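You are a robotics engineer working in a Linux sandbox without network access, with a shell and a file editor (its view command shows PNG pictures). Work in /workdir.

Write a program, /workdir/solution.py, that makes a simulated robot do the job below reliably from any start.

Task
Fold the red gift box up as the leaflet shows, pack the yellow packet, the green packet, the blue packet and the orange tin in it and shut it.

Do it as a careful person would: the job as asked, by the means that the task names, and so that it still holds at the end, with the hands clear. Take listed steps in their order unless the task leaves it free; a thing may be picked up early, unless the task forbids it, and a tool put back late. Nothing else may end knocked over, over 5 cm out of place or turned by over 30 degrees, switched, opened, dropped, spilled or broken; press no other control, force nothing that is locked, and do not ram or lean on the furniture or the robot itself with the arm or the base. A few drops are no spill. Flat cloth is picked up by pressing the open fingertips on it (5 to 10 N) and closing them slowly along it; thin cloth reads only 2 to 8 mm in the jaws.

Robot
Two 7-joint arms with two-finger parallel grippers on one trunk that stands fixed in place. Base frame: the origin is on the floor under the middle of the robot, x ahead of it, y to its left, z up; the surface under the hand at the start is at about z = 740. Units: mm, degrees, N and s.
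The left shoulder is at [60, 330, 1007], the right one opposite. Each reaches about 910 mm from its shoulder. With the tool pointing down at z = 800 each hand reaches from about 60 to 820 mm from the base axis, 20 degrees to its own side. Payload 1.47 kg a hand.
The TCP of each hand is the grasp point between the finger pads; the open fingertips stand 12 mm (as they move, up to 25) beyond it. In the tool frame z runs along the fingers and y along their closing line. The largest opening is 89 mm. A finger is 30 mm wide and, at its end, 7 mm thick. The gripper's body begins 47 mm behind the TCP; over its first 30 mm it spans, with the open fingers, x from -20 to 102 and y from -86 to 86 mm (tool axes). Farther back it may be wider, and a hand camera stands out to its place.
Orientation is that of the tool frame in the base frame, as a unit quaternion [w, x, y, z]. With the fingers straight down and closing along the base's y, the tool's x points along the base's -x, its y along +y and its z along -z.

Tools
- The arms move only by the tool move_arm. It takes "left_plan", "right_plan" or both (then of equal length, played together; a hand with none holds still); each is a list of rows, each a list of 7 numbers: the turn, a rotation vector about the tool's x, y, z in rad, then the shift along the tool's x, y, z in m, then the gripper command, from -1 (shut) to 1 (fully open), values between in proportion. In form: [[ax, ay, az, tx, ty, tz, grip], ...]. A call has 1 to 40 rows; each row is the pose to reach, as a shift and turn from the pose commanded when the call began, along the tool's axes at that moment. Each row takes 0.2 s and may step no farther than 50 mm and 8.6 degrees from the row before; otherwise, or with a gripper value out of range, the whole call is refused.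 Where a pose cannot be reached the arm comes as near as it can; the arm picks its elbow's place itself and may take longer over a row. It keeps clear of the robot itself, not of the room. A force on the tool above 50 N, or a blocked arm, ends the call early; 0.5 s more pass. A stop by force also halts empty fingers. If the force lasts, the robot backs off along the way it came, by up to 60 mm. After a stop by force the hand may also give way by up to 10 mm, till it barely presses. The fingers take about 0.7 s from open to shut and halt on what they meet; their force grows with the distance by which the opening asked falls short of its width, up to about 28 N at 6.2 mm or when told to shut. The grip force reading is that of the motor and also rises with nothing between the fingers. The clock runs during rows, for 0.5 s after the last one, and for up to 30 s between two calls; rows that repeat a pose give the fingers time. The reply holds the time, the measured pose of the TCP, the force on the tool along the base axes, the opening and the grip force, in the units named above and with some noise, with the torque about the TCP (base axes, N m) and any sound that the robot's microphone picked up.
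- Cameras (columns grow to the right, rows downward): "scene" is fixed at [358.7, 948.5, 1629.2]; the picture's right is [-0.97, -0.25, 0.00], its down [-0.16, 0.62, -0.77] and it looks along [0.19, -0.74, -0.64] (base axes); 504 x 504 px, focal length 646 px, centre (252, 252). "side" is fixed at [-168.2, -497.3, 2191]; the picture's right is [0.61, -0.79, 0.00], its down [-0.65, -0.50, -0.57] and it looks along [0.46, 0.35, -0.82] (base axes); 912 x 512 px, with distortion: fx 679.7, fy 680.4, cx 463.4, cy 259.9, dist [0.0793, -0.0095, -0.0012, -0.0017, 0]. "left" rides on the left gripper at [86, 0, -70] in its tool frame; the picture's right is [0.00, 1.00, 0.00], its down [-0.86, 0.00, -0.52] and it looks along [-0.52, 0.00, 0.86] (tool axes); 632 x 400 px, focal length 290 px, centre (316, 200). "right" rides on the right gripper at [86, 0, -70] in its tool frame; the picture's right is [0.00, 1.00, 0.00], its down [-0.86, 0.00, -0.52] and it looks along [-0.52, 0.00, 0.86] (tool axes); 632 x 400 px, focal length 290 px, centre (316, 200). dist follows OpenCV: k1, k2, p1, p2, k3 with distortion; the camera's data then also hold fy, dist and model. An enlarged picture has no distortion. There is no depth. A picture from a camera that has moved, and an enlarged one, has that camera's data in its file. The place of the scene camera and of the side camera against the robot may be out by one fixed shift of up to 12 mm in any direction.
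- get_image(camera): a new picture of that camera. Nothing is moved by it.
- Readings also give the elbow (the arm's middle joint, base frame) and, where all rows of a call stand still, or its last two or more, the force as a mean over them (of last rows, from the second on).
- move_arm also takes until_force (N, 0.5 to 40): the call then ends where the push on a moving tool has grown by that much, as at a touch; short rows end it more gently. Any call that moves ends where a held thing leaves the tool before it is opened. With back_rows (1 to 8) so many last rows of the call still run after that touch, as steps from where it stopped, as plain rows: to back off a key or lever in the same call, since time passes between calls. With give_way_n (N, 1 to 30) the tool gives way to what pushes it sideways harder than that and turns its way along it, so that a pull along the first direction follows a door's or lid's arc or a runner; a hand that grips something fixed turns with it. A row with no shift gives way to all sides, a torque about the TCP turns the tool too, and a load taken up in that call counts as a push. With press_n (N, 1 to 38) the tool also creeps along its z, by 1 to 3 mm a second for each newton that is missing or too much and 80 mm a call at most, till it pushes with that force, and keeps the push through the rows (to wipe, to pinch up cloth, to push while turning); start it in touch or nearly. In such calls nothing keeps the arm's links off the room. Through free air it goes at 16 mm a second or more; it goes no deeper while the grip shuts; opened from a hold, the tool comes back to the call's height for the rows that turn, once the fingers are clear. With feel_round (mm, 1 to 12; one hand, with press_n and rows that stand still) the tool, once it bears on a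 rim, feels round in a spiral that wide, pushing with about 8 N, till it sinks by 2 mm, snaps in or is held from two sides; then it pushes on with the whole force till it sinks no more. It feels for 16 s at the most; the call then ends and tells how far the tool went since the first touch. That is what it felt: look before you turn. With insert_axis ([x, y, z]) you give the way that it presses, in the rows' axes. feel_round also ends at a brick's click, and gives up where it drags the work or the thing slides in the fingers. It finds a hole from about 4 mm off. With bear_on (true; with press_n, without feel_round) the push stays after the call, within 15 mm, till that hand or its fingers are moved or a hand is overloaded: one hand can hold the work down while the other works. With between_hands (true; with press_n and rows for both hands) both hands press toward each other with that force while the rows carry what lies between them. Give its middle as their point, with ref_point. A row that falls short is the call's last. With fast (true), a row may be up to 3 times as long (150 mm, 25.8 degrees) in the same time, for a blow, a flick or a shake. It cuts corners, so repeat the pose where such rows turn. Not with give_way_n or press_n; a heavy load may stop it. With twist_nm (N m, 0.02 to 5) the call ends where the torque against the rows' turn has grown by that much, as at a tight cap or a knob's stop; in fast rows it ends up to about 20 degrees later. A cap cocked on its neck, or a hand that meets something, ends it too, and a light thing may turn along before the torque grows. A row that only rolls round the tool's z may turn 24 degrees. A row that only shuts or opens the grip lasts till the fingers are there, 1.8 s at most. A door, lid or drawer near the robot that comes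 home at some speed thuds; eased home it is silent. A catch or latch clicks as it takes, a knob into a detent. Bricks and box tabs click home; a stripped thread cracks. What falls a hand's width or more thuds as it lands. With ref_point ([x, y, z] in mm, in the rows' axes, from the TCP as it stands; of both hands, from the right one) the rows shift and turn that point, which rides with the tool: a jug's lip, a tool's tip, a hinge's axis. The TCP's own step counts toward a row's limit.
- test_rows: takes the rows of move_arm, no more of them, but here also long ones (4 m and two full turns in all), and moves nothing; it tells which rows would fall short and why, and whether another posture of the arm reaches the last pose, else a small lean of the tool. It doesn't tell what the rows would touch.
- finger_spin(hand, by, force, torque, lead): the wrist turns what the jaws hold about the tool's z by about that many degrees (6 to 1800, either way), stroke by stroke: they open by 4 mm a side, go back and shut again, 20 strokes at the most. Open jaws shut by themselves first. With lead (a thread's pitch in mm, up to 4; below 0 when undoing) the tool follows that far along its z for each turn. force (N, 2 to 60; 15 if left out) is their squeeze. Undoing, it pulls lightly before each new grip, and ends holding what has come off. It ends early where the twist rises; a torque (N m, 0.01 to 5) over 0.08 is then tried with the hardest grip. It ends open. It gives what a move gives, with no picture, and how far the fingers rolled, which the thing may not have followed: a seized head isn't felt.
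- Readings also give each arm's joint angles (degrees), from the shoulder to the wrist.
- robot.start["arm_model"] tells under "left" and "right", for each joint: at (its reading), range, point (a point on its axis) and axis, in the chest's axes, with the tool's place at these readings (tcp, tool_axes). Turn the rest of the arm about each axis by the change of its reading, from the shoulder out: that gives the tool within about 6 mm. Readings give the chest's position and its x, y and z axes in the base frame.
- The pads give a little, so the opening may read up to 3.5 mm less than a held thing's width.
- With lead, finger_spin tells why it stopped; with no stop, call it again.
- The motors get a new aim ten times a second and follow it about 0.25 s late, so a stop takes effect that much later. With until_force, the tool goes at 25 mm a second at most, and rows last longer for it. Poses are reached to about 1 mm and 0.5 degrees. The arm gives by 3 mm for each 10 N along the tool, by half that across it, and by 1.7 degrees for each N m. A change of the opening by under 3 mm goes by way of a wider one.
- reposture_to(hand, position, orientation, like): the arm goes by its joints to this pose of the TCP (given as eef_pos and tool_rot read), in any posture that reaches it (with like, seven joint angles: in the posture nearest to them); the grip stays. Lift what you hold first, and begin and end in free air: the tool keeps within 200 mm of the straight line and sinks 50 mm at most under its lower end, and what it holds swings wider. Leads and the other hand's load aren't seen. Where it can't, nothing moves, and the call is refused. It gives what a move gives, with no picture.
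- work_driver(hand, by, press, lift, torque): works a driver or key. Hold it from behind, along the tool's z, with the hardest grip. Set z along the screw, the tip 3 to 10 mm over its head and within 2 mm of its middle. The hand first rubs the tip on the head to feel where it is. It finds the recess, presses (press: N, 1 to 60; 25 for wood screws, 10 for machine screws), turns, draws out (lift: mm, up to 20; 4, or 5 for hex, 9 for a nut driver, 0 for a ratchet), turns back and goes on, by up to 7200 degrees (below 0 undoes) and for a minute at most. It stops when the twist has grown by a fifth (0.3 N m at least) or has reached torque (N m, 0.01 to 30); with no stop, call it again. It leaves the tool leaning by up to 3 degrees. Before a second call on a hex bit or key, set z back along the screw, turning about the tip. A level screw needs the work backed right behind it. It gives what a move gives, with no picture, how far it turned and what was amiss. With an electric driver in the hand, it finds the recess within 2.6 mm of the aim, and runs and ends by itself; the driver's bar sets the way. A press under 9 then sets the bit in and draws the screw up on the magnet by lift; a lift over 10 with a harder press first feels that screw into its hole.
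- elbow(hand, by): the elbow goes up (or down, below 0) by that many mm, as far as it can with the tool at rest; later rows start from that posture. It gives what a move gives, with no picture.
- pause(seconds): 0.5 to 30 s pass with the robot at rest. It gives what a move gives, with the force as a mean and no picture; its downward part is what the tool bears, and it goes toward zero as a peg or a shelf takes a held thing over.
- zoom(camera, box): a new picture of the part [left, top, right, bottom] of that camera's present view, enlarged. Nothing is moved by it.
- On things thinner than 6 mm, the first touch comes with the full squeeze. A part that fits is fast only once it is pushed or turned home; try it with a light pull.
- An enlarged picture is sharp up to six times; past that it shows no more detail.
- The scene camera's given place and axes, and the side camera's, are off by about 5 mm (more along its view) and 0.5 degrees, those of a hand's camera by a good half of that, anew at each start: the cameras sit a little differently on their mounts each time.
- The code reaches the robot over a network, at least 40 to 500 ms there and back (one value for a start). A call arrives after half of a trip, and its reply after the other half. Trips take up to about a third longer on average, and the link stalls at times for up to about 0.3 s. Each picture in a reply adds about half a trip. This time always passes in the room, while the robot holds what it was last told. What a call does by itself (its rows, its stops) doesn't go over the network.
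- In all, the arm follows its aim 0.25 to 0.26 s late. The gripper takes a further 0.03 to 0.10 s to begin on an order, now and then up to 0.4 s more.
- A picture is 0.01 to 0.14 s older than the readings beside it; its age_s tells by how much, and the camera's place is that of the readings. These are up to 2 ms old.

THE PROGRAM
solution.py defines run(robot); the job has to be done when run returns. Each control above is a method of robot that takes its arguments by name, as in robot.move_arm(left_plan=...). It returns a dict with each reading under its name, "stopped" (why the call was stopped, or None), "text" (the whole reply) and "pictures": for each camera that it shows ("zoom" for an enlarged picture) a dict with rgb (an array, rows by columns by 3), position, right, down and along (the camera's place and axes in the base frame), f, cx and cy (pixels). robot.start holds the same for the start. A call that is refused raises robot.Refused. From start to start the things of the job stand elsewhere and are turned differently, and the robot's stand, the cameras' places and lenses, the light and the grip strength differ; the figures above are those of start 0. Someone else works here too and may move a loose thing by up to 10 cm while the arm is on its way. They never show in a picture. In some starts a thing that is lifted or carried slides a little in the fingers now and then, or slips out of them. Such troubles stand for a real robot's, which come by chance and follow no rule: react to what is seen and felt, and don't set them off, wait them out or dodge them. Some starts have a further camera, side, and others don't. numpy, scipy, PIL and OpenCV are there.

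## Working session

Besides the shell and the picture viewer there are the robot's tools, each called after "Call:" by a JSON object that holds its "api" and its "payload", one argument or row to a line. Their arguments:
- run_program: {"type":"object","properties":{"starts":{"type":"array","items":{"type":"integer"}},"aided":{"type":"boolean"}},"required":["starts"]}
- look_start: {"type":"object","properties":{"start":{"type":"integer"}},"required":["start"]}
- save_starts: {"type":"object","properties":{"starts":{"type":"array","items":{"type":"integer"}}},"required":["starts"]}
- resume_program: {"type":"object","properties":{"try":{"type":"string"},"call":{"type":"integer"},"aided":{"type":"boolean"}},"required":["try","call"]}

Start 0 reads:
time: 0.0
left_eef_pos: [440.0, 232.3, 1080.2]
left_tool_rot: [0.0, 0.0, 1.0, 0.0]
left_force: [-0.2, 0.0, -0.1]
left_torque: [-0.01, -0.04, 0.01]
left_finger_gap: 88.9
left_gripper_force: 0.0
left_joint angles: [64.3, -23.3, -40.2, 115.0, -14.9, 83.4, -151.8]
left_elbow: [55.8, 416.1, 1292.0]
right_eef_pos: [440.0, -142.8, 1016.4]
right_tool_rot: [0.0, 0.0, 1.0, 0.0]
right_force: [0.1, 0.2, -0.1]
right_torque: [0.01, -0.02, 0.02]
right_finger_gap: 88.6
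right_gripper_force: 0.0
right_joint angles: [83.4, -17.4, -51.0, 119.5, -14.1, 72.2, -141.9]
right_elbow: [94.3, -391.6, 1294.2]
chest position: [-0.0, 0.1, 1006.7]
chest axes: [[1.0, 0.0004, 0.0], [-0.0004, 1.0, 0.0], [0.0, 0.0, 1.0]]
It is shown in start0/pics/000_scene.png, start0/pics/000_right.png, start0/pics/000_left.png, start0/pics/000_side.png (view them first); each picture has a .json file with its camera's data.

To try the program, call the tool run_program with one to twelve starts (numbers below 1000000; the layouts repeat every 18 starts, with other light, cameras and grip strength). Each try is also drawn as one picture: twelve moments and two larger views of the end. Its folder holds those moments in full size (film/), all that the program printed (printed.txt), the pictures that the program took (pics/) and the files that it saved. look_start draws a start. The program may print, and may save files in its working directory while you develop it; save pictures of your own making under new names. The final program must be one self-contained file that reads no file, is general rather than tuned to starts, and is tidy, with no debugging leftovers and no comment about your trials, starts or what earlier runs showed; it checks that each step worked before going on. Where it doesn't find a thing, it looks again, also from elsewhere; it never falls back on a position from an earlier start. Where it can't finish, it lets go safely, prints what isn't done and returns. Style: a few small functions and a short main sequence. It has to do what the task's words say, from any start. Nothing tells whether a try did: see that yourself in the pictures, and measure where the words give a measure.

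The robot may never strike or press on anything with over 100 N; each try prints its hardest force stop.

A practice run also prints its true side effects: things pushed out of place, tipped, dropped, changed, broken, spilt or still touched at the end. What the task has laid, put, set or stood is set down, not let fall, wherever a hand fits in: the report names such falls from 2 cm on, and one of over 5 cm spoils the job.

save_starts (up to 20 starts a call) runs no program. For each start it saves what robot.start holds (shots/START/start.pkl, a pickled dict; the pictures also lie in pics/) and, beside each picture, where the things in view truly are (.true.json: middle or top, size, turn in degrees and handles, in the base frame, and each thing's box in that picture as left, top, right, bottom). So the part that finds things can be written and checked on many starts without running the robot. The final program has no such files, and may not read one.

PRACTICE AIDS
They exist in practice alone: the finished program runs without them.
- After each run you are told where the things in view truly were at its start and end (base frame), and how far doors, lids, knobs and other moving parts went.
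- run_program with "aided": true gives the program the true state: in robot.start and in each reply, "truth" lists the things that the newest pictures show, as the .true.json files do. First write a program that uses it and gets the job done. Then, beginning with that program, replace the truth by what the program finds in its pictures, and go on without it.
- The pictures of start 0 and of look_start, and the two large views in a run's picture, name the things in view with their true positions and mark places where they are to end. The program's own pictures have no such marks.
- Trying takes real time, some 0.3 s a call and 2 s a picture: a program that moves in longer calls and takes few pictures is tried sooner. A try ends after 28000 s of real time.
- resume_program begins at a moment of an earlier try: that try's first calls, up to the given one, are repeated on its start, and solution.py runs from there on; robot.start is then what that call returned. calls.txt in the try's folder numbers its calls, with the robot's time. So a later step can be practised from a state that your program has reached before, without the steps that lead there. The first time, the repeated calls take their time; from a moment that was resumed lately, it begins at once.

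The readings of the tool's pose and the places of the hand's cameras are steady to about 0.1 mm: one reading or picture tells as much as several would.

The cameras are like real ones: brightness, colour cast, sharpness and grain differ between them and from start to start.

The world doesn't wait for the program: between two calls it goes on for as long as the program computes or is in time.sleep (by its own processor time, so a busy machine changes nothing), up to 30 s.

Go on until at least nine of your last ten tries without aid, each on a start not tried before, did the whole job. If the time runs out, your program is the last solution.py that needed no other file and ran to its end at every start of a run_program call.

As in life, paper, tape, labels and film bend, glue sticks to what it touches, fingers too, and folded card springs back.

```bash
cd /workdir; ls -laR . | head -60; cat start0/pics/*.json; nproc; free -g; python3 -V
```

```text
.:
total 16
drwxr-xr-x  4 agent agent 4096 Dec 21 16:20 .
drwxr-xr-x 22 root  root  4096 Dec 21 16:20 ..
drwxr-xr-x  2 agent agent 4096 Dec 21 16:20 pics
drwxr-xr-x  3 agent agent 4096 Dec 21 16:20 start0

./pics:
total 8
drwxr-xr-x 2 agent agent 4096 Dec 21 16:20 .
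drwxr-xr-x 4 agent agent 4096 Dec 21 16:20 ..

./start0:
total 12
drwxr-xr-x 3 agent agent 4096 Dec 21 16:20 .
drwxr-xr-x 4 agent agent 4096 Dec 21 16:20 ..
drwxr-xr-x 2 agent agent 4096 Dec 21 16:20 pics

./start0/pics:
total 1628
drwxr-xr-x 2 agent agent   4096 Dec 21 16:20 .
drwxr-xr-x 3 agent agent   4096 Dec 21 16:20 ..
-rw-r--r-- 1 agent agent    193 Jan  1  1970 000_left.json
-rw-r--r-- 1 agent agent 325213 Jan  1  1970 000_left.png
-rw-r--r-- 1 agent agent    195 Jan  1  1970 000_right.json
-rw-r--r-- 1 agent agent 339256 Jan  1  1970 000_right.png
-rw-r--r-- 1 agent agent    197 Jan  1  1970 000_scene.json
-rw-r--r-- 1 agent agent 365627 Jan  1  1970 000_scene.png
-rw-r--r-- 1 agent agent    278 Jan  1  1970 000_side.json
-rw-r--r-- 1 agent agent 604467 Jan  1  1970 000_side.png
{"position": [351.8, 232.0, 1150.8], "right": [-0.0012, 1.0, -0.0008], "down": [0.8553, 0.0014, 0.518], "along": [0.518, -0.0001, -0.8554], "f": 290.1, "cx": 316.0, "cy": 200.0, "age_s": 0.044}{"position": [354.2, -144.7, 1086.4], "right": [-0.0008, 1.0, -0.0007], "down": [0.8552, 0.0011, 0.5182], "along": [0.5182, -0.0002, -0.8552], "f": 290.1, "cx": 316.0, "cy": 200.0, "age_s": 0.05}{"position": [358.7, 948.5, 1629.2], "right": [-0.9694, -0.2456, 0.0], "down": [-0.1575, 0.6216, -0.7673], "along": [0.1885, -0.7438, -0.6413], "f": 646.2, "cx": 252.0, "cy": 252.0, "age_s": 0.108}{"position": [-168.2, -497.3, 2191.0], "right": [0.6069, -0.7948, 0.0], "down": [-0.6505, -0.4967, -0.5745], "along": [0.4566, 0.3487, -0.8185], "f": 679.7, "cx": 463.4, "cy": 259.9, "fy": 680.4, "dist": [0.0793, -0.0095, -0.0012, -0.0017, 0], "model": "radial", "age_s": 0.107}2
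               total        used        free      shared  buff/cache   available
Mem:               3           0           3           0           0           3
Swap:              0           0           0
Python 3.13.15
```

View /workdir/start0/pics/000_scene.png

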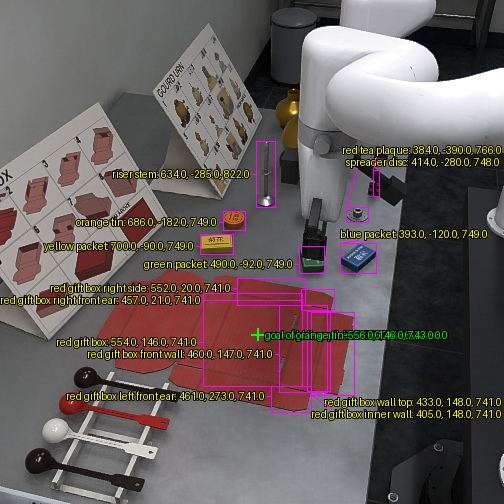

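View /workdir/start0/pics/000_right.png

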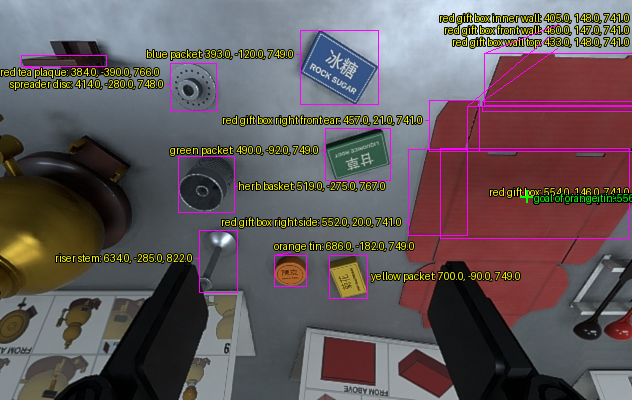

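View /workdir/start0/pics/000_left.png

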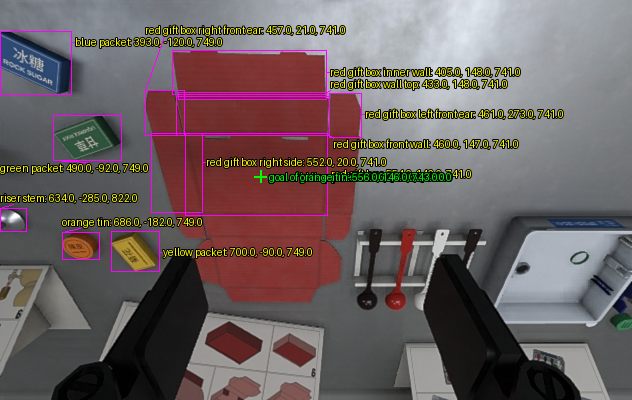

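View /workdir/start0/pics/000_side.png

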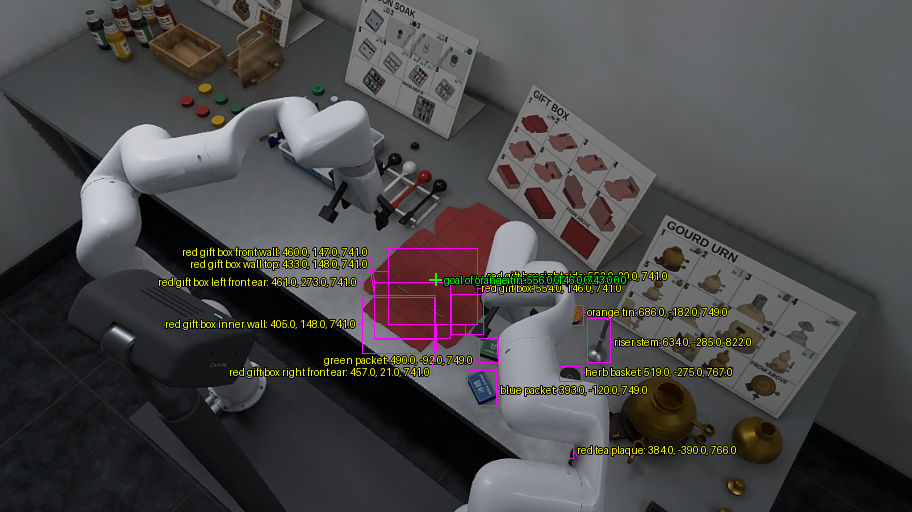

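Call:
{"api": "save_starts", "payload": {
  "starts": [0,1,2,3,4,5,6,7,8,9,10,11,12,13,14,15,16,17]
}}

```text
shots/0: start.pkl, pics/000_scene.true.json, pics/000_right.true.json, pics/000_left.true.json, pics/000_side.true.json
shots/1: start.pkl, pics/000_scene.true.json, pics/000_right.true.json, pics/000_left.true.json, pics/000_side.true.json
shots/2: start.pkl, pics/000_scene.true.json, pics/000_right.true.json, pics/000_left.true.json, pics/000_side.true.json
shots/3: start.pkl, pics/000_scene.true.json, pics/000_right.true.json, pics/000_left.true.json, pics/000_side.true.json
shots/4: start.pkl, pics/000_scene.true.json, pics/000_right.true.json, pics/000_left.true.json, pics/000_side.true.json
shots/5: start.pkl, pics/000_scene.true.json, pics/000_right.true.json, pics/000_left.true.json, pics/000_side.true.json
shots/6: start.pkl, pics/000_scene.true.json, pics/000_right.true.json, pics/000_left.true.json, pics/000_side.true.json
shots/7: start.pkl, pics/000_scene.true.json, pics/000_right.true.json, pics/000_left.true.json, pics/000_side.true.json
shots/8: start.pkl, pics/000_scene.true.json, pics/000_right.true.json, pics/000_left.true.json, pics/000_side.true.json
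shots/9: start.pkl, pics/000_scene.true.json, pics/000_right.true.json, pics/000_left.true.json, pics/000_side.true.json
shots/10: start.pkl, pics/000_scene.true.json, pics/000_right.true.json, pics/000_left.true.json, pics/000_side.true.json
shots/11: start.pkl, pics/000_scene.true.json, pics/000_right.true.json, pics/000_left.true.json, pics/000_side.true.json
shots/12: start.pkl, pics/000_scene.true.json, pics/000_right.true.json, pics/000_left.true.json, pics/000_side.true.json
shots/13: start.pkl, pics/000_scene.true.json, pics/000_right.true.json, pics/000_left.true.json, pics/000_side.true.json
shots/14: start.pkl, pics/000_scene.true.json, pics/000_right.true.json, pics/000_left.true.json, pics/000_side.true.json
shots/15: start.pkl, pics/000_scene.true.json, pics/000_right.true.json, pics/000_left.true.json, pics/000_side.true.json
shots/16: start.pkl, pics/000_scene.true.json, pics/000_right.true.json, pics/000_left.true.json, pics/000_side.true.json
shots/17: start.pkl, pics/000_scene.true.json, pics/000_right.true.json, pics/000_left.true.json, pics/000_side.true.json
```

```bash
cd /workdir; ls -R shots | head -40; cat shots/0/pics/*left*.true.json | python3 -m json.tool | head -300; pip list 2>/dev/null
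```

```text
shots:
0
1
10
11
12
13
14
15
16
17
2
3
4
5
6
7
8
9

shots/0:
pics
start.pkl

shots/0/pics:
000_left.json
000_left.png
000_left.true.json
000_right.json
000_right.png
000_right.true.json
000_scene.json
000_scene.png
000_scene.true.json
000_side.json
000_side.png
000_side.true.json

shots/1:
pics
{
    "time_s": 0.0,
    "things": [
        {
            "name": "red gift box",
            "centre": [
                554.0,
                146.0,
                741.0
            ],
            "size": [
                203.0,
                138.0,
                3.0
            ],
            "yaw": -91.0,
            "tilt": 0,
            "foot_top_z": [
                740.0,
                743.0
            ],
            "box": [
                185,
                133,
                327,
                215
            ]
        },
        {
            "name": "yellow packet",
            "centre": [
                700.0,
                -90.0,
                749.0
            ],
            "size": [
                70.0,
                44.0,
                18.0
            ],
            "yaw": -161.0,
            "tilt": 0,
            "foot_top_z": [
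                740.0,
                758.0
            ],
            "box": [
                111,
                231,
                159,
                271
            ]
        },
        {
            "name": "red gift box inside",
            "top": [
                556.0,
                146.0,
                743.0
            ],
            "size": [
                176.0,
                101.0
            ],
            "yaw": -91.0
        },
        {
            "name": "green packet",
            "centre": [
                490.0,
                -92.0,
                749.0
            ],
            "size": [
                70.0,
                44.0,
                18.0
            ],
            "yaw": -72.0,
            "tilt": 0,
            "foot_top_z": [
                740.0,
                758.0
            ],
            "box": [
                53,
                115,
                121,
                160
            ]
        },
        {
            "name": "blue packet",
            "centre": [
                393.0,
                -120.0,
                749.0
            ],
            "size": [
                70.0,
                44.0,
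                18.0
            ],
            "yaw": 62.0,
            "tilt": 0,
            "foot_top_z": [
                740.0,
                758.0
            ],
            "box": [
                0,
                31,
                71,
                94
            ]
        },
        {
            "name": "orange tin",
            "centre": [
                686.0,
                -182.0,
                749.0
            ],
            "size": [
                50.0,
                50.0,
                18.0
            ],
            "yaw": 95.0,
            "tilt": 0,
            "foot_top_z": [
                740.0,
                758.0
            ],
            "box": [
                62,
                232,
                99,
                259
            ]
        },
        {
            "name": "herb basket",
            "centre": [
                519.0,
                -275.0,
                767.0
            ],
            "size": [
                50.0,
                50.0,
                55.0
            ],
            "yaw": 90.0,
            "tilt": 0,
            "foot_top_z": [
                740.0,
                795.0
            ]
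        },
        {
            "name": "spreader disc",
            "centre": [
                414.0,
                -280.0,
                748.0
            ],
            "size": [
                50.0,
                50.0,
                17.0
            ],
            "yaw": 90.0,
            "tilt": 0,
            "foot_top_z": [
                740.0,
                757.0
            ]
        },
        {
            "name": "red gift box right front ear",
            "centre": [
                457.0,
                21.0,
                741.0
            ],
            "handles": [
                [
                    435.0,
                    26.0,
                    741.0
                ]
            ],
            "moves": "turns",
            "axis": [
                0.02,
                1.0,
                0.0
            ],
            "pivot": [
                487.0,
                20.0,
                741.0
            ],
            "now": -0.0,
            "shut_open": [
                90.0,
                0.0
            ],
            "box": [
                145,
                90,
                184,
                135
            ]
        },
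        {
            "name": "riser stem",
            "centre": [
                634.0,
                -285.0,
                822.0
            ],
            "size": [
                46.0,
                46.0,
                165.0
            ],
            "yaw": 90.0,
            "tilt": 0,
            "foot_top_z": [
                740.0,
                905.0
            ],
            "box": [
                0,
                208,
                26,
                231
            ]
        },
        {
            "name": "red gift box right side",
            "centre": [
                552.0,
                20.0,
                741.0
            ],
            "moves": "turns",
            "axis": [
                -1.0,
                0.02,
                0.0
            ],
            "pivot": [
                553.0,
                44.0,
                741.0
            ],
            "now": 0.0,
            "shut_open": [
                90.0,
                0.0
            ],
            "box": [
                151,
                133,
                202,
                212
            ]
        },
        {
            "name": "red gift box left front ear",
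            "centre": [
                461.0,
                273.0,
                741.0
            ],
            "handles": [
                [
                    438.0,
                    264.0,
                    741.0
                ]
            ],
            "moves": "turns",
            "axis": [
                0.02,
                1.0,
                0.0
            ],
            "pivot": [
                491.0,
                274.0,
                741.0
            ],
            "now": -0.0,
            "shut_open": [
                90.0,
                0.0
```

```bash
cd /workdir; python3 - <<'E'
import json,pickle,glob
import numpy as np
for i in range(18):
    seen={}
    for c in ['left','right','scene','side']:
        try: d=json.load(open(f'shots/{i}/pics/000_{c}.true.json'))
        except: continue
        for t in d['things']:
            seen.setdefault(t['name'],t)
    s=pickle.load(open(f'shots/{i}/start.pkl','rb'))
    print(i, s['left_eef_pos'], s['right_eef_pos'], s['chest position'], list(s['pictures']))
    for n in ['red gift box','yellow packet','green packet','blue packet','orange tin']:
        t=seen.get(n)
        print('   ',n,t and (t['centre'],t['size'],t['yaw']))
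    print('    others',[(n,t.get('centre')) for n,t in seen.items() if 'packet' not in n and 'gift' not in n and 'tin' not in n])
    print('    parts',[n[13:] for n in seen if 'gift' in n])
E
cat > solution.py <<'E'
import numpy as np
from scipy.spatial.transform import Rotation as R
def run(robot):
    r=robot.zoom(camera='side',box=[480,80,670,280])
    r=robot.zoom(camera='scene',box=[0,90,200,340])
    # left hand: look at the leaflet
    rows=[[0,-0.1*k,0,0,0,0,1] for k in range(1,6)]
    r=robot.move_arm(left_plan=rows)
    print(r['text']); print({k:type(v) for k,v in r.items()}); print(list(r['pictures']))
    r=robot.get_image(camera='left')
    print(r['text'])
E
```

```text
0 [440.0, 232.3, 1080.2] [440.0, -142.8, 1016.4] [-0.0, 0.1, 1006.7] ['scene', 'right', 'left', 'side']
    red gift box ([554.0, 146.0, 741.0], [203.0, 138.0, 3.0], -91.0)
    yellow packet ([700.0, -90.0, 749.0], [70.0, 44.0, 18.0], -161.0)
    green packet ([490.0, -92.0, 749.0], [70.0, 44.0, 18.0], -72.0)
    blue packet ([393.0, -120.0, 749.0], [70.0, 44.0, 18.0], 62.0)
    orange tin ([686.0, -182.0, 749.0], [50.0, 50.0, 18.0], 95.0)
    others [('herb basket', [519.0, -275.0, 767.0]), ('spreader disc', [414.0, -280.0, 748.0]), ('riser stem', [634.0, -285.0, 822.0]), ('red tea plaque', [384.0, -390.0, 766.0])]
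    parts ['', 'inside', 'right front ear', 'right side', 'left front ear', 'wall top', 'front wall', 'inner wall']
1 [362.5, 287.3, 1081.6] [376.7, -107.2, 1073.3] [-0.0, -0.1, 1007.0] ['scene', 'right', 'left', 'side']
    red gift box ([545.0, 239.0, 741.0], [203.0, 138.0, 3.0], -79.0)
    yellow packet ([440.0, 5.0, 749.0], [70.0, 44.0, 18.0], -23.0)
    green packet ([526.0, 14.0, 749.0], [70.0, 44.0, 18.0], -80.0)
    blue packet ([667.0, -24.0, 749.0], [70.0, 44.0, 18.0], -27.0)
    orange tin ([799.0, 19.0, 749.0], [50.0, 50.0, 18.0], -82.0)
    others [('red tea plaque', [434.0, -240.0, 766.0]), ('spreader disc', [464.0, -130.0, 748.0]), ('herb basket', [569.0, -125.0, 767.0]), ('riser stem', [684.0, -135.0, 822.0])]
    parts ['', 'inside', 'left front ear', 'inner wall', 'wall top', 'front wall', 'left side', 'right front ear']
2 [455.0, 84.3, 994.3] [584.8, -313.1, 975.7] [0.1, -0.1, 1006.8] ['scene', 'right', 'left', 'side']
    red gift box ([432.0, 28.0, 741.0], [203.0, 138.0, 3.0], -12.0)
    yellow packet ([390.0, -224.0, 749.0], [70.0, 44.0, 18.0], -88.0)
    green packet ([532.0, -227.0, 749.0], [70.0, 44.0, 18.0], -60.0)
    blue packet ([652.0, -226.0, 749.0], [70.0, 44.0, 18.0], -25.0)
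    orange tin ([664.0, -83.0, 749.0], [50.0, 50.0, 18.0], 107.0)
    others [('riser stem', [584.0, -335.0, 822.0]), ('herb basket', [469.0, -325.0, 767.0])]
    parts ['', 'inside', 'back wall', 'right back ear', 'lid', 'right side', 'left back ear', 'left side', 'front wall', 'right lid wing']
3 [441.9, 137.7, 1056.8] [508.5, -269.2, 975.1] [0.0, 0.1, 1007.0] ['scene', 'right', 'left', 'side']
    red gift box ([555.0, 78.0, 741.0], [203.0, 138.0, 3.0], -87.0)
    yellow packet ([477.0, -179.0, 749.0], [70.0, 44.0, 18.0], 141.0)
    green packet ([658.0, -131.0, 749.0], [70.0, 44.0, 18.0], -136.0)
    blue packet ([372.0, -101.0, 749.0], [70.0, 44.0, 18.0], -69.0)
    orange tin ([794.0, -156.0, 749.0], [50.0, 50.0, 18.0], 172.0)
    others [('herb basket', [519.0, -275.0, 767.0]), ('riser stem', [634.0, -285.0, 822.0]), ('spreader disc', [414.0, -280.0, 748.0]), ('red tea plaque', [384.0, -390.0, 766.0]), ('brass gourd urn', [536.0, -481.0, 814.0])]
    parts ['', 'inside', 'left front ear', 'right front ear', 'wall top', 'front wall', 'inner wall']
4 [422.5, 254.8, 1005.4] [386.1, -65.1, 1065.6] [0.0, 0.0, 1007.0] ['scene', 'right', 'left', 'side']
    red gift box ([481.0, 223.0, 741.0], [203.0, 138.0, 3.0], -85.0)
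    yellow packet ([459.0, -12.0, 749.0], [70.0, 44.0, 18.0], 104.0)
    green packet ([567.0, -30.0, 749.0], [70.0, 44.0, 18.0], -92.0)
    blue packet ([657.0, -52.0, 749.0], [70.0, 44.0, 18.0], -76.0)
    orange tin ([755.0, 28.0, 749.0], [50.0, 50.0, 18.0], -158.0)
    others [('spreader disc', [464.0, -130.0, 748.0])]
    parts ['', 'inside', 'front wall', 'wall top', 'left front ear', 'inner wall', 'left side', 'back wall', 'right front ear', 'right side', 'left back ear']
5 [441.9, 137.8, 1060.2] [407.8, -219.1, 1054.4] [0.1, -0.0, 1007.0] ['scene', 'right', 'left', 'side']
    red gift box ([522.0, 22.0, 741.0], [203.0, 138.0, 3.0], -71.0)
    yellow packet ([602.0, -251.0, 749.0], [70.0, 44.0, 18.0], -153.0)
    green packet ([444.0, -214.0, 749.0], [70.0, 44.0, 18.0], 119.0)
    blue packet ([797.0, -242.0, 749.0], [70.0, 44.0, 18.0], 29.0)
    orange tin ([741.0, -157.0, 749.0], [50.0, 50.0, 18.0], 169.0)
    others [('spreader disc', [414.0, -330.0, 748.0]), ('herb basket', [519.0, -325.0, 767.0]), ('red tea plaque', [384.0, -440.0, 766.0])]
    parts ['', 'inside', 'left side', 'left front ear', 'right front ear', 'left back ear', 'front wall', 'wall top', 'inner wall']
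6 [414.8, 304.1, 1027.4] [386.0, -66.6, 1067.9] [-0.0, -0.0, 1006.9] ['scene', 'right', 'left', 'side']
    red gift box ([467.0, 226.0, 741.0], [203.0, 138.0, 3.0], -85.0)
    yellow packet ([383.0, -18.0, 749.0], [70.0, 44.0, 18.0], 157.0)
    green packet ([509.0, 8.0, 749.0], [70.0, 44.0, 18.0], 54.0)
    blue packet ([634.0, 36.0, 749.0], [70.0, 44.0, 18.0], -66.0)
    orange tin ([734.0, 31.0, 749.0], [50.0, 50.0, 18.0], -49.0)
    others [('spreader disc', [414.0, -130.0, 748.0]), ('herb basket', [519.0, -125.0, 767.0]), ('red tea plaque', [384.0, -240.0, 766.0])]
    parts ['', 'inside', 'left side', 'left front ear', 'front wall', 'wall top', 'inner wall', 'left back ear', 'back wall']
7 [581.0, 284.9, 1000.3] [441.7, -137.8, 1033.5] [-0.0, 0.0, 1006.9] ['scene', 'right', 'left', 'side']
    red gift box ([496.0, 157.0, 741.0], [203.0, 138.0, 3.0], -105.0)
    yellow packet ([325.0, -51.0, 749.0], [70.0, 44.0, 18.0], 135.0)
    green packet ([467.0, -88.0, 749.0], [70.0, 44.0, 18.0], 39.0)
    blue packet ([567.0, -130.0, 749.0], [70.0, 44.0, 18.0], 5.0)
    orange tin ([724.0, -133.0, 749.0], [50.0, 50.0, 18.0], -127.0)
    others [('brown dosing spoon', [684.0, 383.0, 774.0]), ('herb basket', [469.0, -225.0, 767.0]), ('red dosing spoon', [684.0, 438.0, 774.0]), ('riser stem', [584.0, -235.0, 822.0]), ('spreader disc', [364.0, -230.0, 748.0])]
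    parts ['', 'inside', 'left back ear', 'left side', 'left lid wing', 'left front ear', 'back wall']
8 [432.9, 163.7, 1015.8] [416.9, -201.6, 1039.3] [-0.1, -0.2, 1007.1] ['scene', 'right', 'left', 'side']
    red gift box ([462.0, 118.0, 741.0], [203.0, 138.0, 3.0], -96.0)
    yellow packet ([314.0, -86.0, 749.0], [70.0, 44.0, 18.0], 163.0)
    green packet ([419.0, -70.0, 749.0], [70.0, 44.0, 18.0], -40.0)
    blue packet ([511.0, -208.0, 749.0], [70.0, 44.0, 18.0], 35.0)
    orange tin ([646.0, -178.0, 749.0], [50.0, 50.0, 18.0], -159.0)
    others [('herb basket', [419.0, -275.0, 767.0]), ('riser stem', [534.0, -285.0, 822.0]), ('spreader disc', [314.0, -280.0, 748.0])]
    parts ['', 'inside', 'front wall', 'left side', 'wall top', 'left front ear', 'inner wall', 'back wall', 'left back ear']
9 [435.0, 157.7, 1024.3] [413.1, -208.7, 1079.1] [-0.0, 0.1, 1007.0] ['scene', 'right', 'left', 'side']
    red gift box ([457.0, 96.0, 741.0], [203.0, 138.0, 3.0], -97.0)
    yellow packet ([352.0, -134.0, 749.0], [70.0, 44.0, 18.0], -133.0)
    green packet ([609.0, -176.0, 749.0], [70.0, 44.0, 18.0], 86.0)
    blue packet ([520.0, -131.0, 749.0], [70.0, 44.0, 18.0], 2.0)
    orange tin ([696.0, -180.0, 749.0], [50.0, 50.0, 18.0], -11.0)
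    others [('herb basket', [469.0, -275.0, 767.0])]
    parts ['', 'inside', 'left side', 'front wall', 'left front ear', 'wall top', 'inner wall', 'back wall', 'left back ear', 'right side', 'right front ear']
10 [440.8, 140.9, 1009.2] [403.5, -227.1, 1032.3] [0.1, 0.1, 1007.0] ['scene', 'right', 'left', 'side']
    red gift box ([512.0, 142.0, 741.0], [203.0, 138.0, 3.0], -69.0)
    yellow packet ([373.0, -112.0, 749.0], [70.0, 44.0, 18.0], -93.0)
    green packet ([457.0, -109.0, 749.0], [70.0, 44.0, 18.0], -110.0)
    blue packet ([558.0, -121.0, 749.0], [70.0, 44.0, 18.0], 125.0)
    orange tin ([770.0, -76.0, 749.0], [50.0, 50.0, 18.0], -127.0)
    others [('herb basket', [469.0, -225.0, 767.0]), ('spreader disc', [364.0, -230.0, 748.0]), ('red tea plaque', [334.0, -340.0, 766.0]), ('riser stem', [584.0, -235.0, 822.0])]
    parts ['', 'inside', 'front wall', 'wall top', 'inner wall', 'left front ear', 'left side', 'right front ear']
11 [420.3, 193.7, 1015.1] [533.8, -181.6, 974.2] [-0.1, -0.0, 1006.9] ['scene', 'right', 'left', 'side']
    red gift box ([473.0, 168.0, 741.0], [203.0, 138.0, 3.0], -91.0)
    yellow packet ([389.0, -37.0, 749.0], [70.0, 44.0, 18.0], -171.0)
    green packet ([493.0, -89.0, 749.0], [70.0, 44.0, 18.0], 149.0)
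    blue packet ([750.0, -68.0, 749.0], [70.0, 44.0, 18.0], -174.0)
    orange tin ([603.0, -146.0, 749.0], [50.0, 50.0, 18.0], -67.0)
    others [('riser stem', [584.0, -235.0, 822.0]), ('herb basket', [469.0, -225.0, 767.0]), ('spreader disc', [364.0, -230.0, 748.0])]
    parts ['', 'inside', 'front wall', 'wall top', 'inner wall', 'left front ear', 'left side', 'back wall', 'right front ear']
12 [389.7, 249.4, 1062.3] [458.5, -61.9, 987.2] [0.2, -0.3, 1007.0] ['scene', 'right', 'left', 'side']
    red gift box ([552.0, 278.0, 741.0], [203.0, 138.0, 3.0], -93.0)
    yellow packet ([378.0, 16.0, 749.0], [70.0, 44.0, 18.0], -47.0)
    green packet ([478.0, -47.0, 749.0], [70.0, 44.0, 18.0], -175.0)
    blue packet ([538.0, 67.0, 749.0], [70.0, 44.0, 18.0], -162.0)
    orange tin ([618.0, -42.0, 749.0], [50.0, 50.0, 18.0], 82.0)
    others [('herb basket', [519.0, -125.0, 767.0]), ('spreader disc', [414.0, -130.0, 748.0]), ('riser stem', [634.0, -135.0, 822.0]), ('red tea plaque', [384.0, -240.0, 766.0]), ('brass gourd urn', [536.0, -331.0, 814.0])]
    parts ['', 'inside', 'inner wall', 'wall top', 'right front ear', 'front wall', 'right side']
13 [457.2, 72.5, 1030.0] [381.9, -334.0, 1081.6] [0.1, 0.1, 1007.0] ['scene', 'right', 'left', 'side']
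    red gift box ([504.0, 23.0, 741.0], [203.0, 138.0, 3.0], -87.0)
    yellow packet ([275.0, -39.0, 749.0], [70.0, 44.0, 18.0], 57.0)
    green packet ([358.0, -213.0, 749.0], [70.0, 44.0, 18.0], -103.0)
    blue packet ([491.0, -222.0, 749.0], [70.0, 44.0, 18.0], -48.0)
    orange tin ([655.0, -215.0, 749.0], [50.0, 50.0, 18.0], -65.0)
    others [('herb basket', [419.0, -325.0, 767.0]), ('riser stem', [534.0, -335.0, 822.0])]
    parts ['', 'inside', 'front wall', 'left side', 'left front ear', 'wall top', 'inner wall', 'back wall', 'left back ear', 'right side']
14 [437.2, 152.1, 1043.9] [402.3, -229.4, 1082.8] [0.1, 0.1, 1006.9] ['scene', 'right', 'left', 'side']
    red gift box ([549.0, 96.0, 741.0], [203.0, 138.0, 3.0], 52.0)
    yellow packet ([672.0, -139.0, 749.0], [70.0, 44.0, 18.0], 165.0)
    green packet ([343.0, -189.0, 749.0], [70.0, 44.0, 18.0], 71.0)
    blue packet ([662.0, -255.0, 749.0], [70.0, 44.0, 18.0], 103.0)
    orange tin ([450.0, -116.0, 749.0], [50.0, 50.0, 18.0], 90.0)
    others [('herb basket', [469.0, -325.0, 767.0]), ('spreader disc', [364.0, -330.0, 748.0])]
    parts ['', 'inside', 'back wall', 'lid', 'left back ear', 'left lid wing', 'lid flap', 'right lid wing', 'right back ear', 'left side']
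15 [432.5, 164.4, 995.6] [436.7, -153.6, 1059.3] [0.1, 0.0, 1007.0] ['scene', 'right', 'left', 'side']
    red gift box ([374.0, 152.0, 741.0], [203.0, 138.0, 3.0], 9.0)
    yellow packet ([258.0, -106.0, 749.0], [70.0, 44.0, 18.0], 111.0)
    green packet ([453.0, -87.0, 749.0], [70.0, 44.0, 18.0], 20.0)
    blue packet ([640.0, -69.0, 749.0], [70.0, 44.0, 18.0], -168.0)
    orange tin ([365.0, -129.0, 749.0], [50.0, 50.0, 18.0], -161.0)
    others []
    parts ['', 'inside', 'right side', 'back wall', 'right back ear', 'front wall', 'right front ear', 'wall top', 'inner wall', 'left side', 'lid', 'right lid wing']
16 [470.2, 253.9, 983.8] [425.8, -181.3, 1024.1] [-0.0, -0.0, 1007.0] ['scene', 'right', 'left', 'side']
    red gift box ([533.0, 165.0, 741.0], [203.0, 138.0, 3.0], -111.0)
    yellow packet ([359.0, -57.0, 749.0], [70.0, 44.0, 18.0], 11.0)
    green packet ([448.0, -94.0, 749.0], [70.0, 44.0, 18.0], -107.0)
    blue packet ([461.0, -11.0, 749.0], [70.0, 44.0, 18.0], -4.0)
    orange tin ([531.0, -103.0, 749.0], [50.0, 50.0, 18.0], 101.0)
    others [('herb basket', [469.0, -175.0, 767.0]), ('spreader disc', [364.0, -180.0, 748.0]), ('riser stem', [584.0, -185.0, 822.0]), ('red tea plaque', [334.0, -290.0, 766.0])]
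    parts ['', 'inside', 'front wall', 'left front ear', 'wall top', 'inner wall', 'left side', 'right front ear']
17 [407.9, 218.9, 1046.8] [434.4, -159.4, 1007.3] [-0.1, 0.2, 1007.1] ['scene', 'right', 'left', 'side']
    red gift box ([489.0, 142.0, 741.0], [203.0, 138.0, 3.0], 28.0)
    yellow packet ([603.0, -162.0, 749.0], [70.0, 44.0, 18.0], -1.0)
    green packet ([494.0, -134.0, 749.0], [70.0, 44.0, 18.0], -122.0)
    blue packet ([739.0, -23.0, 749.0], [70.0, 44.0, 18.0], 71.0)
    orange tin ([700.0, -130.0, 749.0], [50.0, 50.0, 18.0], 161.0)
    others [('herb basket', [519.0, -275.0, 767.0]), ('spreader disc', [414.0, -280.0, 748.0]), ('riser stem', [634.0, -285.0, 822.0]), ('red tea plaque', [384.0, -390.0, 766.0])]
    parts ['', 'inside', 'back wall', 'left front ear', 'lid', 'left back ear', 'left lid wing', 'left side']
```

Call:
{"api": "run_program", "payload": {
  "starts": [0],
  "aided": true
}}

```text
start 0: the program ran to its end; ended at 2 s after 4 calls; force stops 0; side effects: none; picture: runs/002_start0/film.png
truly, at the start (base frame, mm): red gift box middle [554.0, 146.0, 741.0], turned -91.0 degrees; yellow packet middle [700.0, -90.0, 749.0], turned -161.0 degrees; red gift box inside top [556.0, 146.0, 743.0], turned -91.0 degrees; green packet middle [490.0, -92.0, 749.0], turned -72.0 degrees; blue packet middle [393.0, -120.0, 749.0], turned 62.0 degrees; orange tin middle [686.0, -182.0, 749.0], turned 95.0 degrees; herb basket middle [519.0, -275.0, 767.0], turned 90.0 degrees; spreader disc middle [414.0, -280.0, 748.0], turned 90.0 degrees; red gift box right front ear middle [457.0, 21.0, 741.0], turned to -0.0 degrees (shut 90.0, open 0.0); riser stem middle [634.0, -285.0, 822.0], turned 90.0 degrees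; red gift box right side middle [552.0, 20.0, 741.0], turned to 0.0 degrees (shut 90.0, open 0.0); red gift box left front ear middle [461.0, 273.0, 741.0], turned to -0.0 degrees (shut 90.0, open 0.0); red gift box wall top middle [433.0, 148.0, 741.0], turned to -0.0 degrees (shut 90.0, open 0.0); red gift box front wall middle [460.0, 147.0, 741.0], turned to -0.0 degrees (shut 90.0, open 0.0); red gift box inner wall middle [405.0, 148.0, 741.0], turned to -0.0 degrees (shut 90.0, open 0.0); red tea plaque middle [384.0, -390.0, 766.0], turned -90.0 degrees
truly, at the end (base frame, mm): red gift box middle [554.0, 146.0, 741.0], turned -91.0 degrees; yellow packet middle [700.0, -90.0, 749.0], turned -161.0 degrees; red gift box inside top [556.0, 146.0, 743.0], turned -91.0 degrees; green packet middle [490.0, -92.0, 749.0], turned -72.0 degrees; blue packet middle [393.0, -120.0, 749.0], turned 62.0 degrees; orange tin middle [686.0, -182.0, 749.0], turned 95.0 degrees; herb basket middle [519.0, -275.0, 767.0], turned 90.0 degrees; spreader disc middle [414.0, -280.0, 748.0], turned 90.0 degrees; red gift box right front ear middle [457.0, 21.0, 741.0], turned to -0.0 degrees (shut 90.0, open 0.0); riser stem middle [634.0, -285.0, 822.0], turned 90.0 degrees; red gift box right side middle [552.0, 20.0, 741.0], turned to 0.0 degrees (shut 90.0, open 0.0); red gift box left front ear middle [461.0, 273.0, 741.0], turned to -0.0 degrees (shut 90.0, open 0.0); red gift box wall top middle [433.0, 148.0, 741.0], turned to -0.0 degrees (shut 90.0, open 0.0); red gift box front wall middle [460.0, 147.0, 741.0], turned to -0.0 degrees (shut 90.0, open 0.0); red gift box inner wall middle [405.0, 148.0, 741.0], turned to -0.0 degrees (shut 90.0, open 0.0); red tea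 plaque middle [384.0, -390.0, 766.0], turned -90.0 degrees
truly, parts that move: red gift box right front ear turns from 90 (shut) to 0 (open) degrees: -0 at the start, -0 to -0 on the way, -0 at the end; red gift box right side turns from 90 (shut) to 0 (open) degrees: 0 at the start, 0 to 0 on the way, 0 at the end; red gift box left front ear turns from 90 (shut) to 0 (open) degrees: -0 at the start, -0 to -0 on the way, -0 at the end; red gift box wall top turns from 90 (shut) to 0 (open) degrees: -0 at the start, -0 to -0 on the way, -0 at the end; red gift box front wall turns from 90 (shut) to 0 (open) degrees: -0 at the start, -0 to -0 on the way, -0 at the end; red gift box inner wall turns from 90 (shut) to 0 (open) degrees: -0 at the start, -0 to -0 on the way, -0 at the end
time: 2.0
left_eef_pos: [440.3, 232.7, 1080.0]
left_tool_rot: [0.247, -0.001, 0.969, 0.003]
left_force: [0.6, 0.2, 0.2]
left_torque: [-0.01, 0.01, 0.0]
left_finger_gap: 88.9
left_gripper_force: 0.1
left_joint angles: [53.6, -42.9, -25.9, 139.7, -37.6, 58.9, -135.8]
left_elbow: [-20.0, 476.4, 1254.8]
right_eef_pos: [440.1, -142.8, 1016.4]
right_tool_rot: [0.0, 0.0, 1.0, 0.0]
right_force: [0.6, -0.1, 0.5]
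right_torque: [0.0, 0.0, 0.02]
right_finger_gap: 88.6
right_gripper_force: 0.0
right_joint angles: [83.4, -17.4, -51.0, 119.5, -14.1, 72.2, -141.9]
right_elbow: [96.6, -388.4, 1298.3]
left joints allow a turn about the tool's z of: [60.0, -360.0]
chest position: [-0.0, 0.1, 1006.7]
chest axes: [[1.0, 0.0, 0.0], [0.0, 1.0, 0.0], [0.0, 0.0, 1.0]]
{'stopped': <class 'NoneType'>, 'text': <class 'str'>, 'time': <class 'float'>, 'left_eef_pos': <class 'list'>, 'left_tool_rot': <class 'list'>, 'left_force': <class 'list'>, 'left_torque': <class 'list'>, 'left_finger_gap': <class 'float'>, 'left_gripper_force': <class 'float'>, 'left_joint angles': <class 'list'>, 'left_elbow': <class 'list'>, 'right_eef_pos': <class 'list'>, 'right_tool_rot': <class 'list'>, 'right_force': <class 'list'>, 'right_torque': <class 'list'>, 'right_finger_gap': <class 'float'>, 'right_gripper_force': <class 'float'>, 'right_joint angles': <class 'list'>, 'right_elbow': <class 'list'>, "left joints allow a turn about the tool's z of": <class 'list'>, 'chest position': <class 'list'>, 'chest axes': <class 'list'>, 'truth': <class 'list'>, 'pictures': <class 'dict'>}
[]
taken
```

View /workdir/runs/002_start0/pics/001_zoom.png

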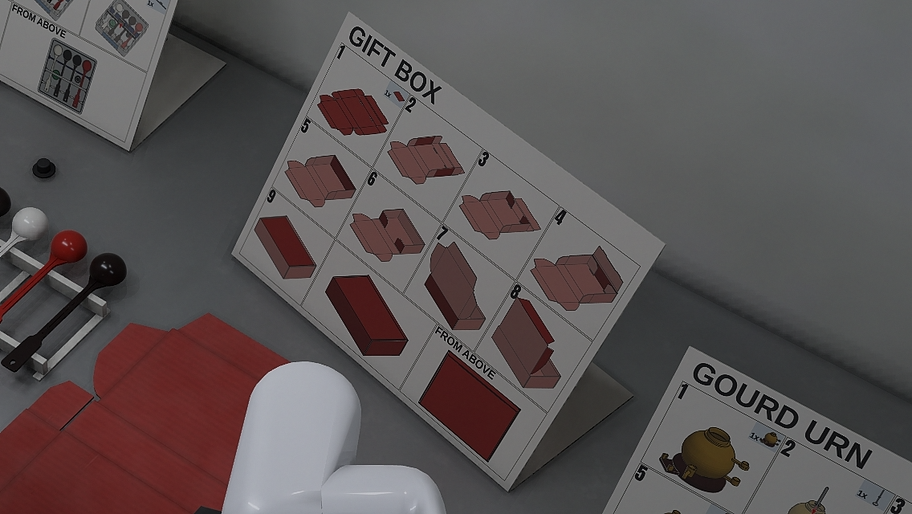

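View /workdir/runs/002_start0/pics/004_left.png

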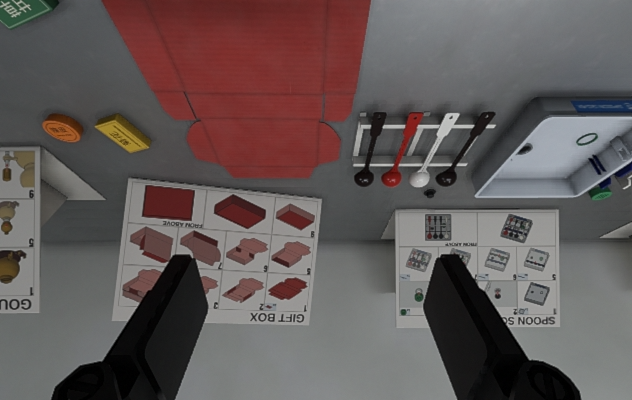

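View /workdir/runs/002_start0/film.png

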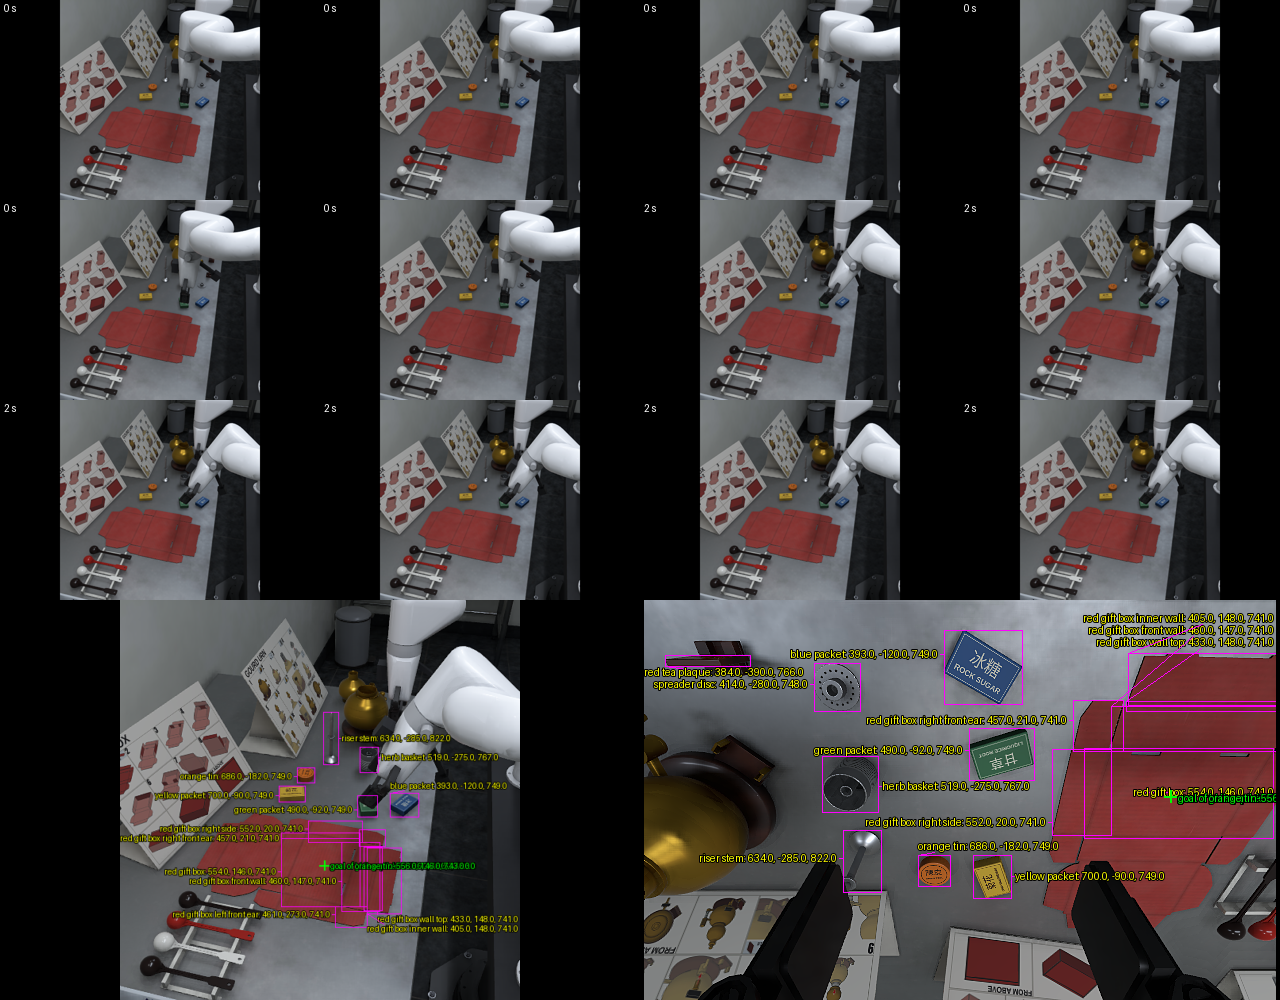

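```bash
cd /workdir; cat > solution.py <<'E'
import numpy as np
from scipy.spatial.transform import Rotation as R
def pose(r,h):
    q=r[h+'_tool_rot']; return np.array(r[h+'_eef_pos']), R.from_quat([q[1],q[2],q[3],q[0]])
def goto(robot,r,h,p,rot,g=1):
    p0,r0=pose(r,h)
    d=r0.inv().apply(np.array(p)-p0); a=(r0.inv()*rot).as_rotvec()
    n=int(max(np.linalg.norm(d)/30,np.degrees(np.linalg.norm(a))/7))+1
    rows=[list(a*k/n)+list(d*k/n/1000)+[g] for k in range(1,n+1)]
    return robot.move_arm(**{h+'_plan':rows})
DOWN=R.from_quat([0,1,0,0])
def run(robot):
    r=robot.start
    r=goto(robot,r,'left',[640,20,1080],DOWN*R.from_rotvec([0,-0.25,0]),1)
    print(r['text'])
    robot.get_image(camera='left')
    robot.zoom(camera='left',box=[160,40,470,240])
    r=goto(robot,r,'left',[730,20,1000],DOWN*R.from_rotvec([0,-0.3,0]),1)
    print(r['text'])
    robot.get_image(camera='left')
    robot.zoom(camera='left',box=[130,0,500,240])
    robot.zoom(camera='left',box=[130,0,316,120])
    robot.zoom(camera='left',box=[316,0,500,120])
    robot.zoom(camera='left',box=[130,100,316,220])
    robot.zoom(camera='left',box=[316,100,500,220])
    r=goto(robot,r,'left',[640,146,1000],DOWN*R.from_rotvec([0,0.545,0]),1)
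    print(r['text'])
    robot.get_image(camera='left')
    r=goto(robot,r,'left',[520,146,900],DOWN*R.from_rotvec([0,0.545,0]),1)
    robot.get_image(camera='left')
    robot.zoom(camera='left',box=[100,50,316,200])
    robot.zoom(camera='left',box=[316,50,532,200])
    r=goto(robot,r,'left',[750,146,900],DOWN*R.from_rotvec([0,0.545,0]),1)
    robot.get_image(camera='left')
    print(r['text'])
E
```

```text
(no output)
```

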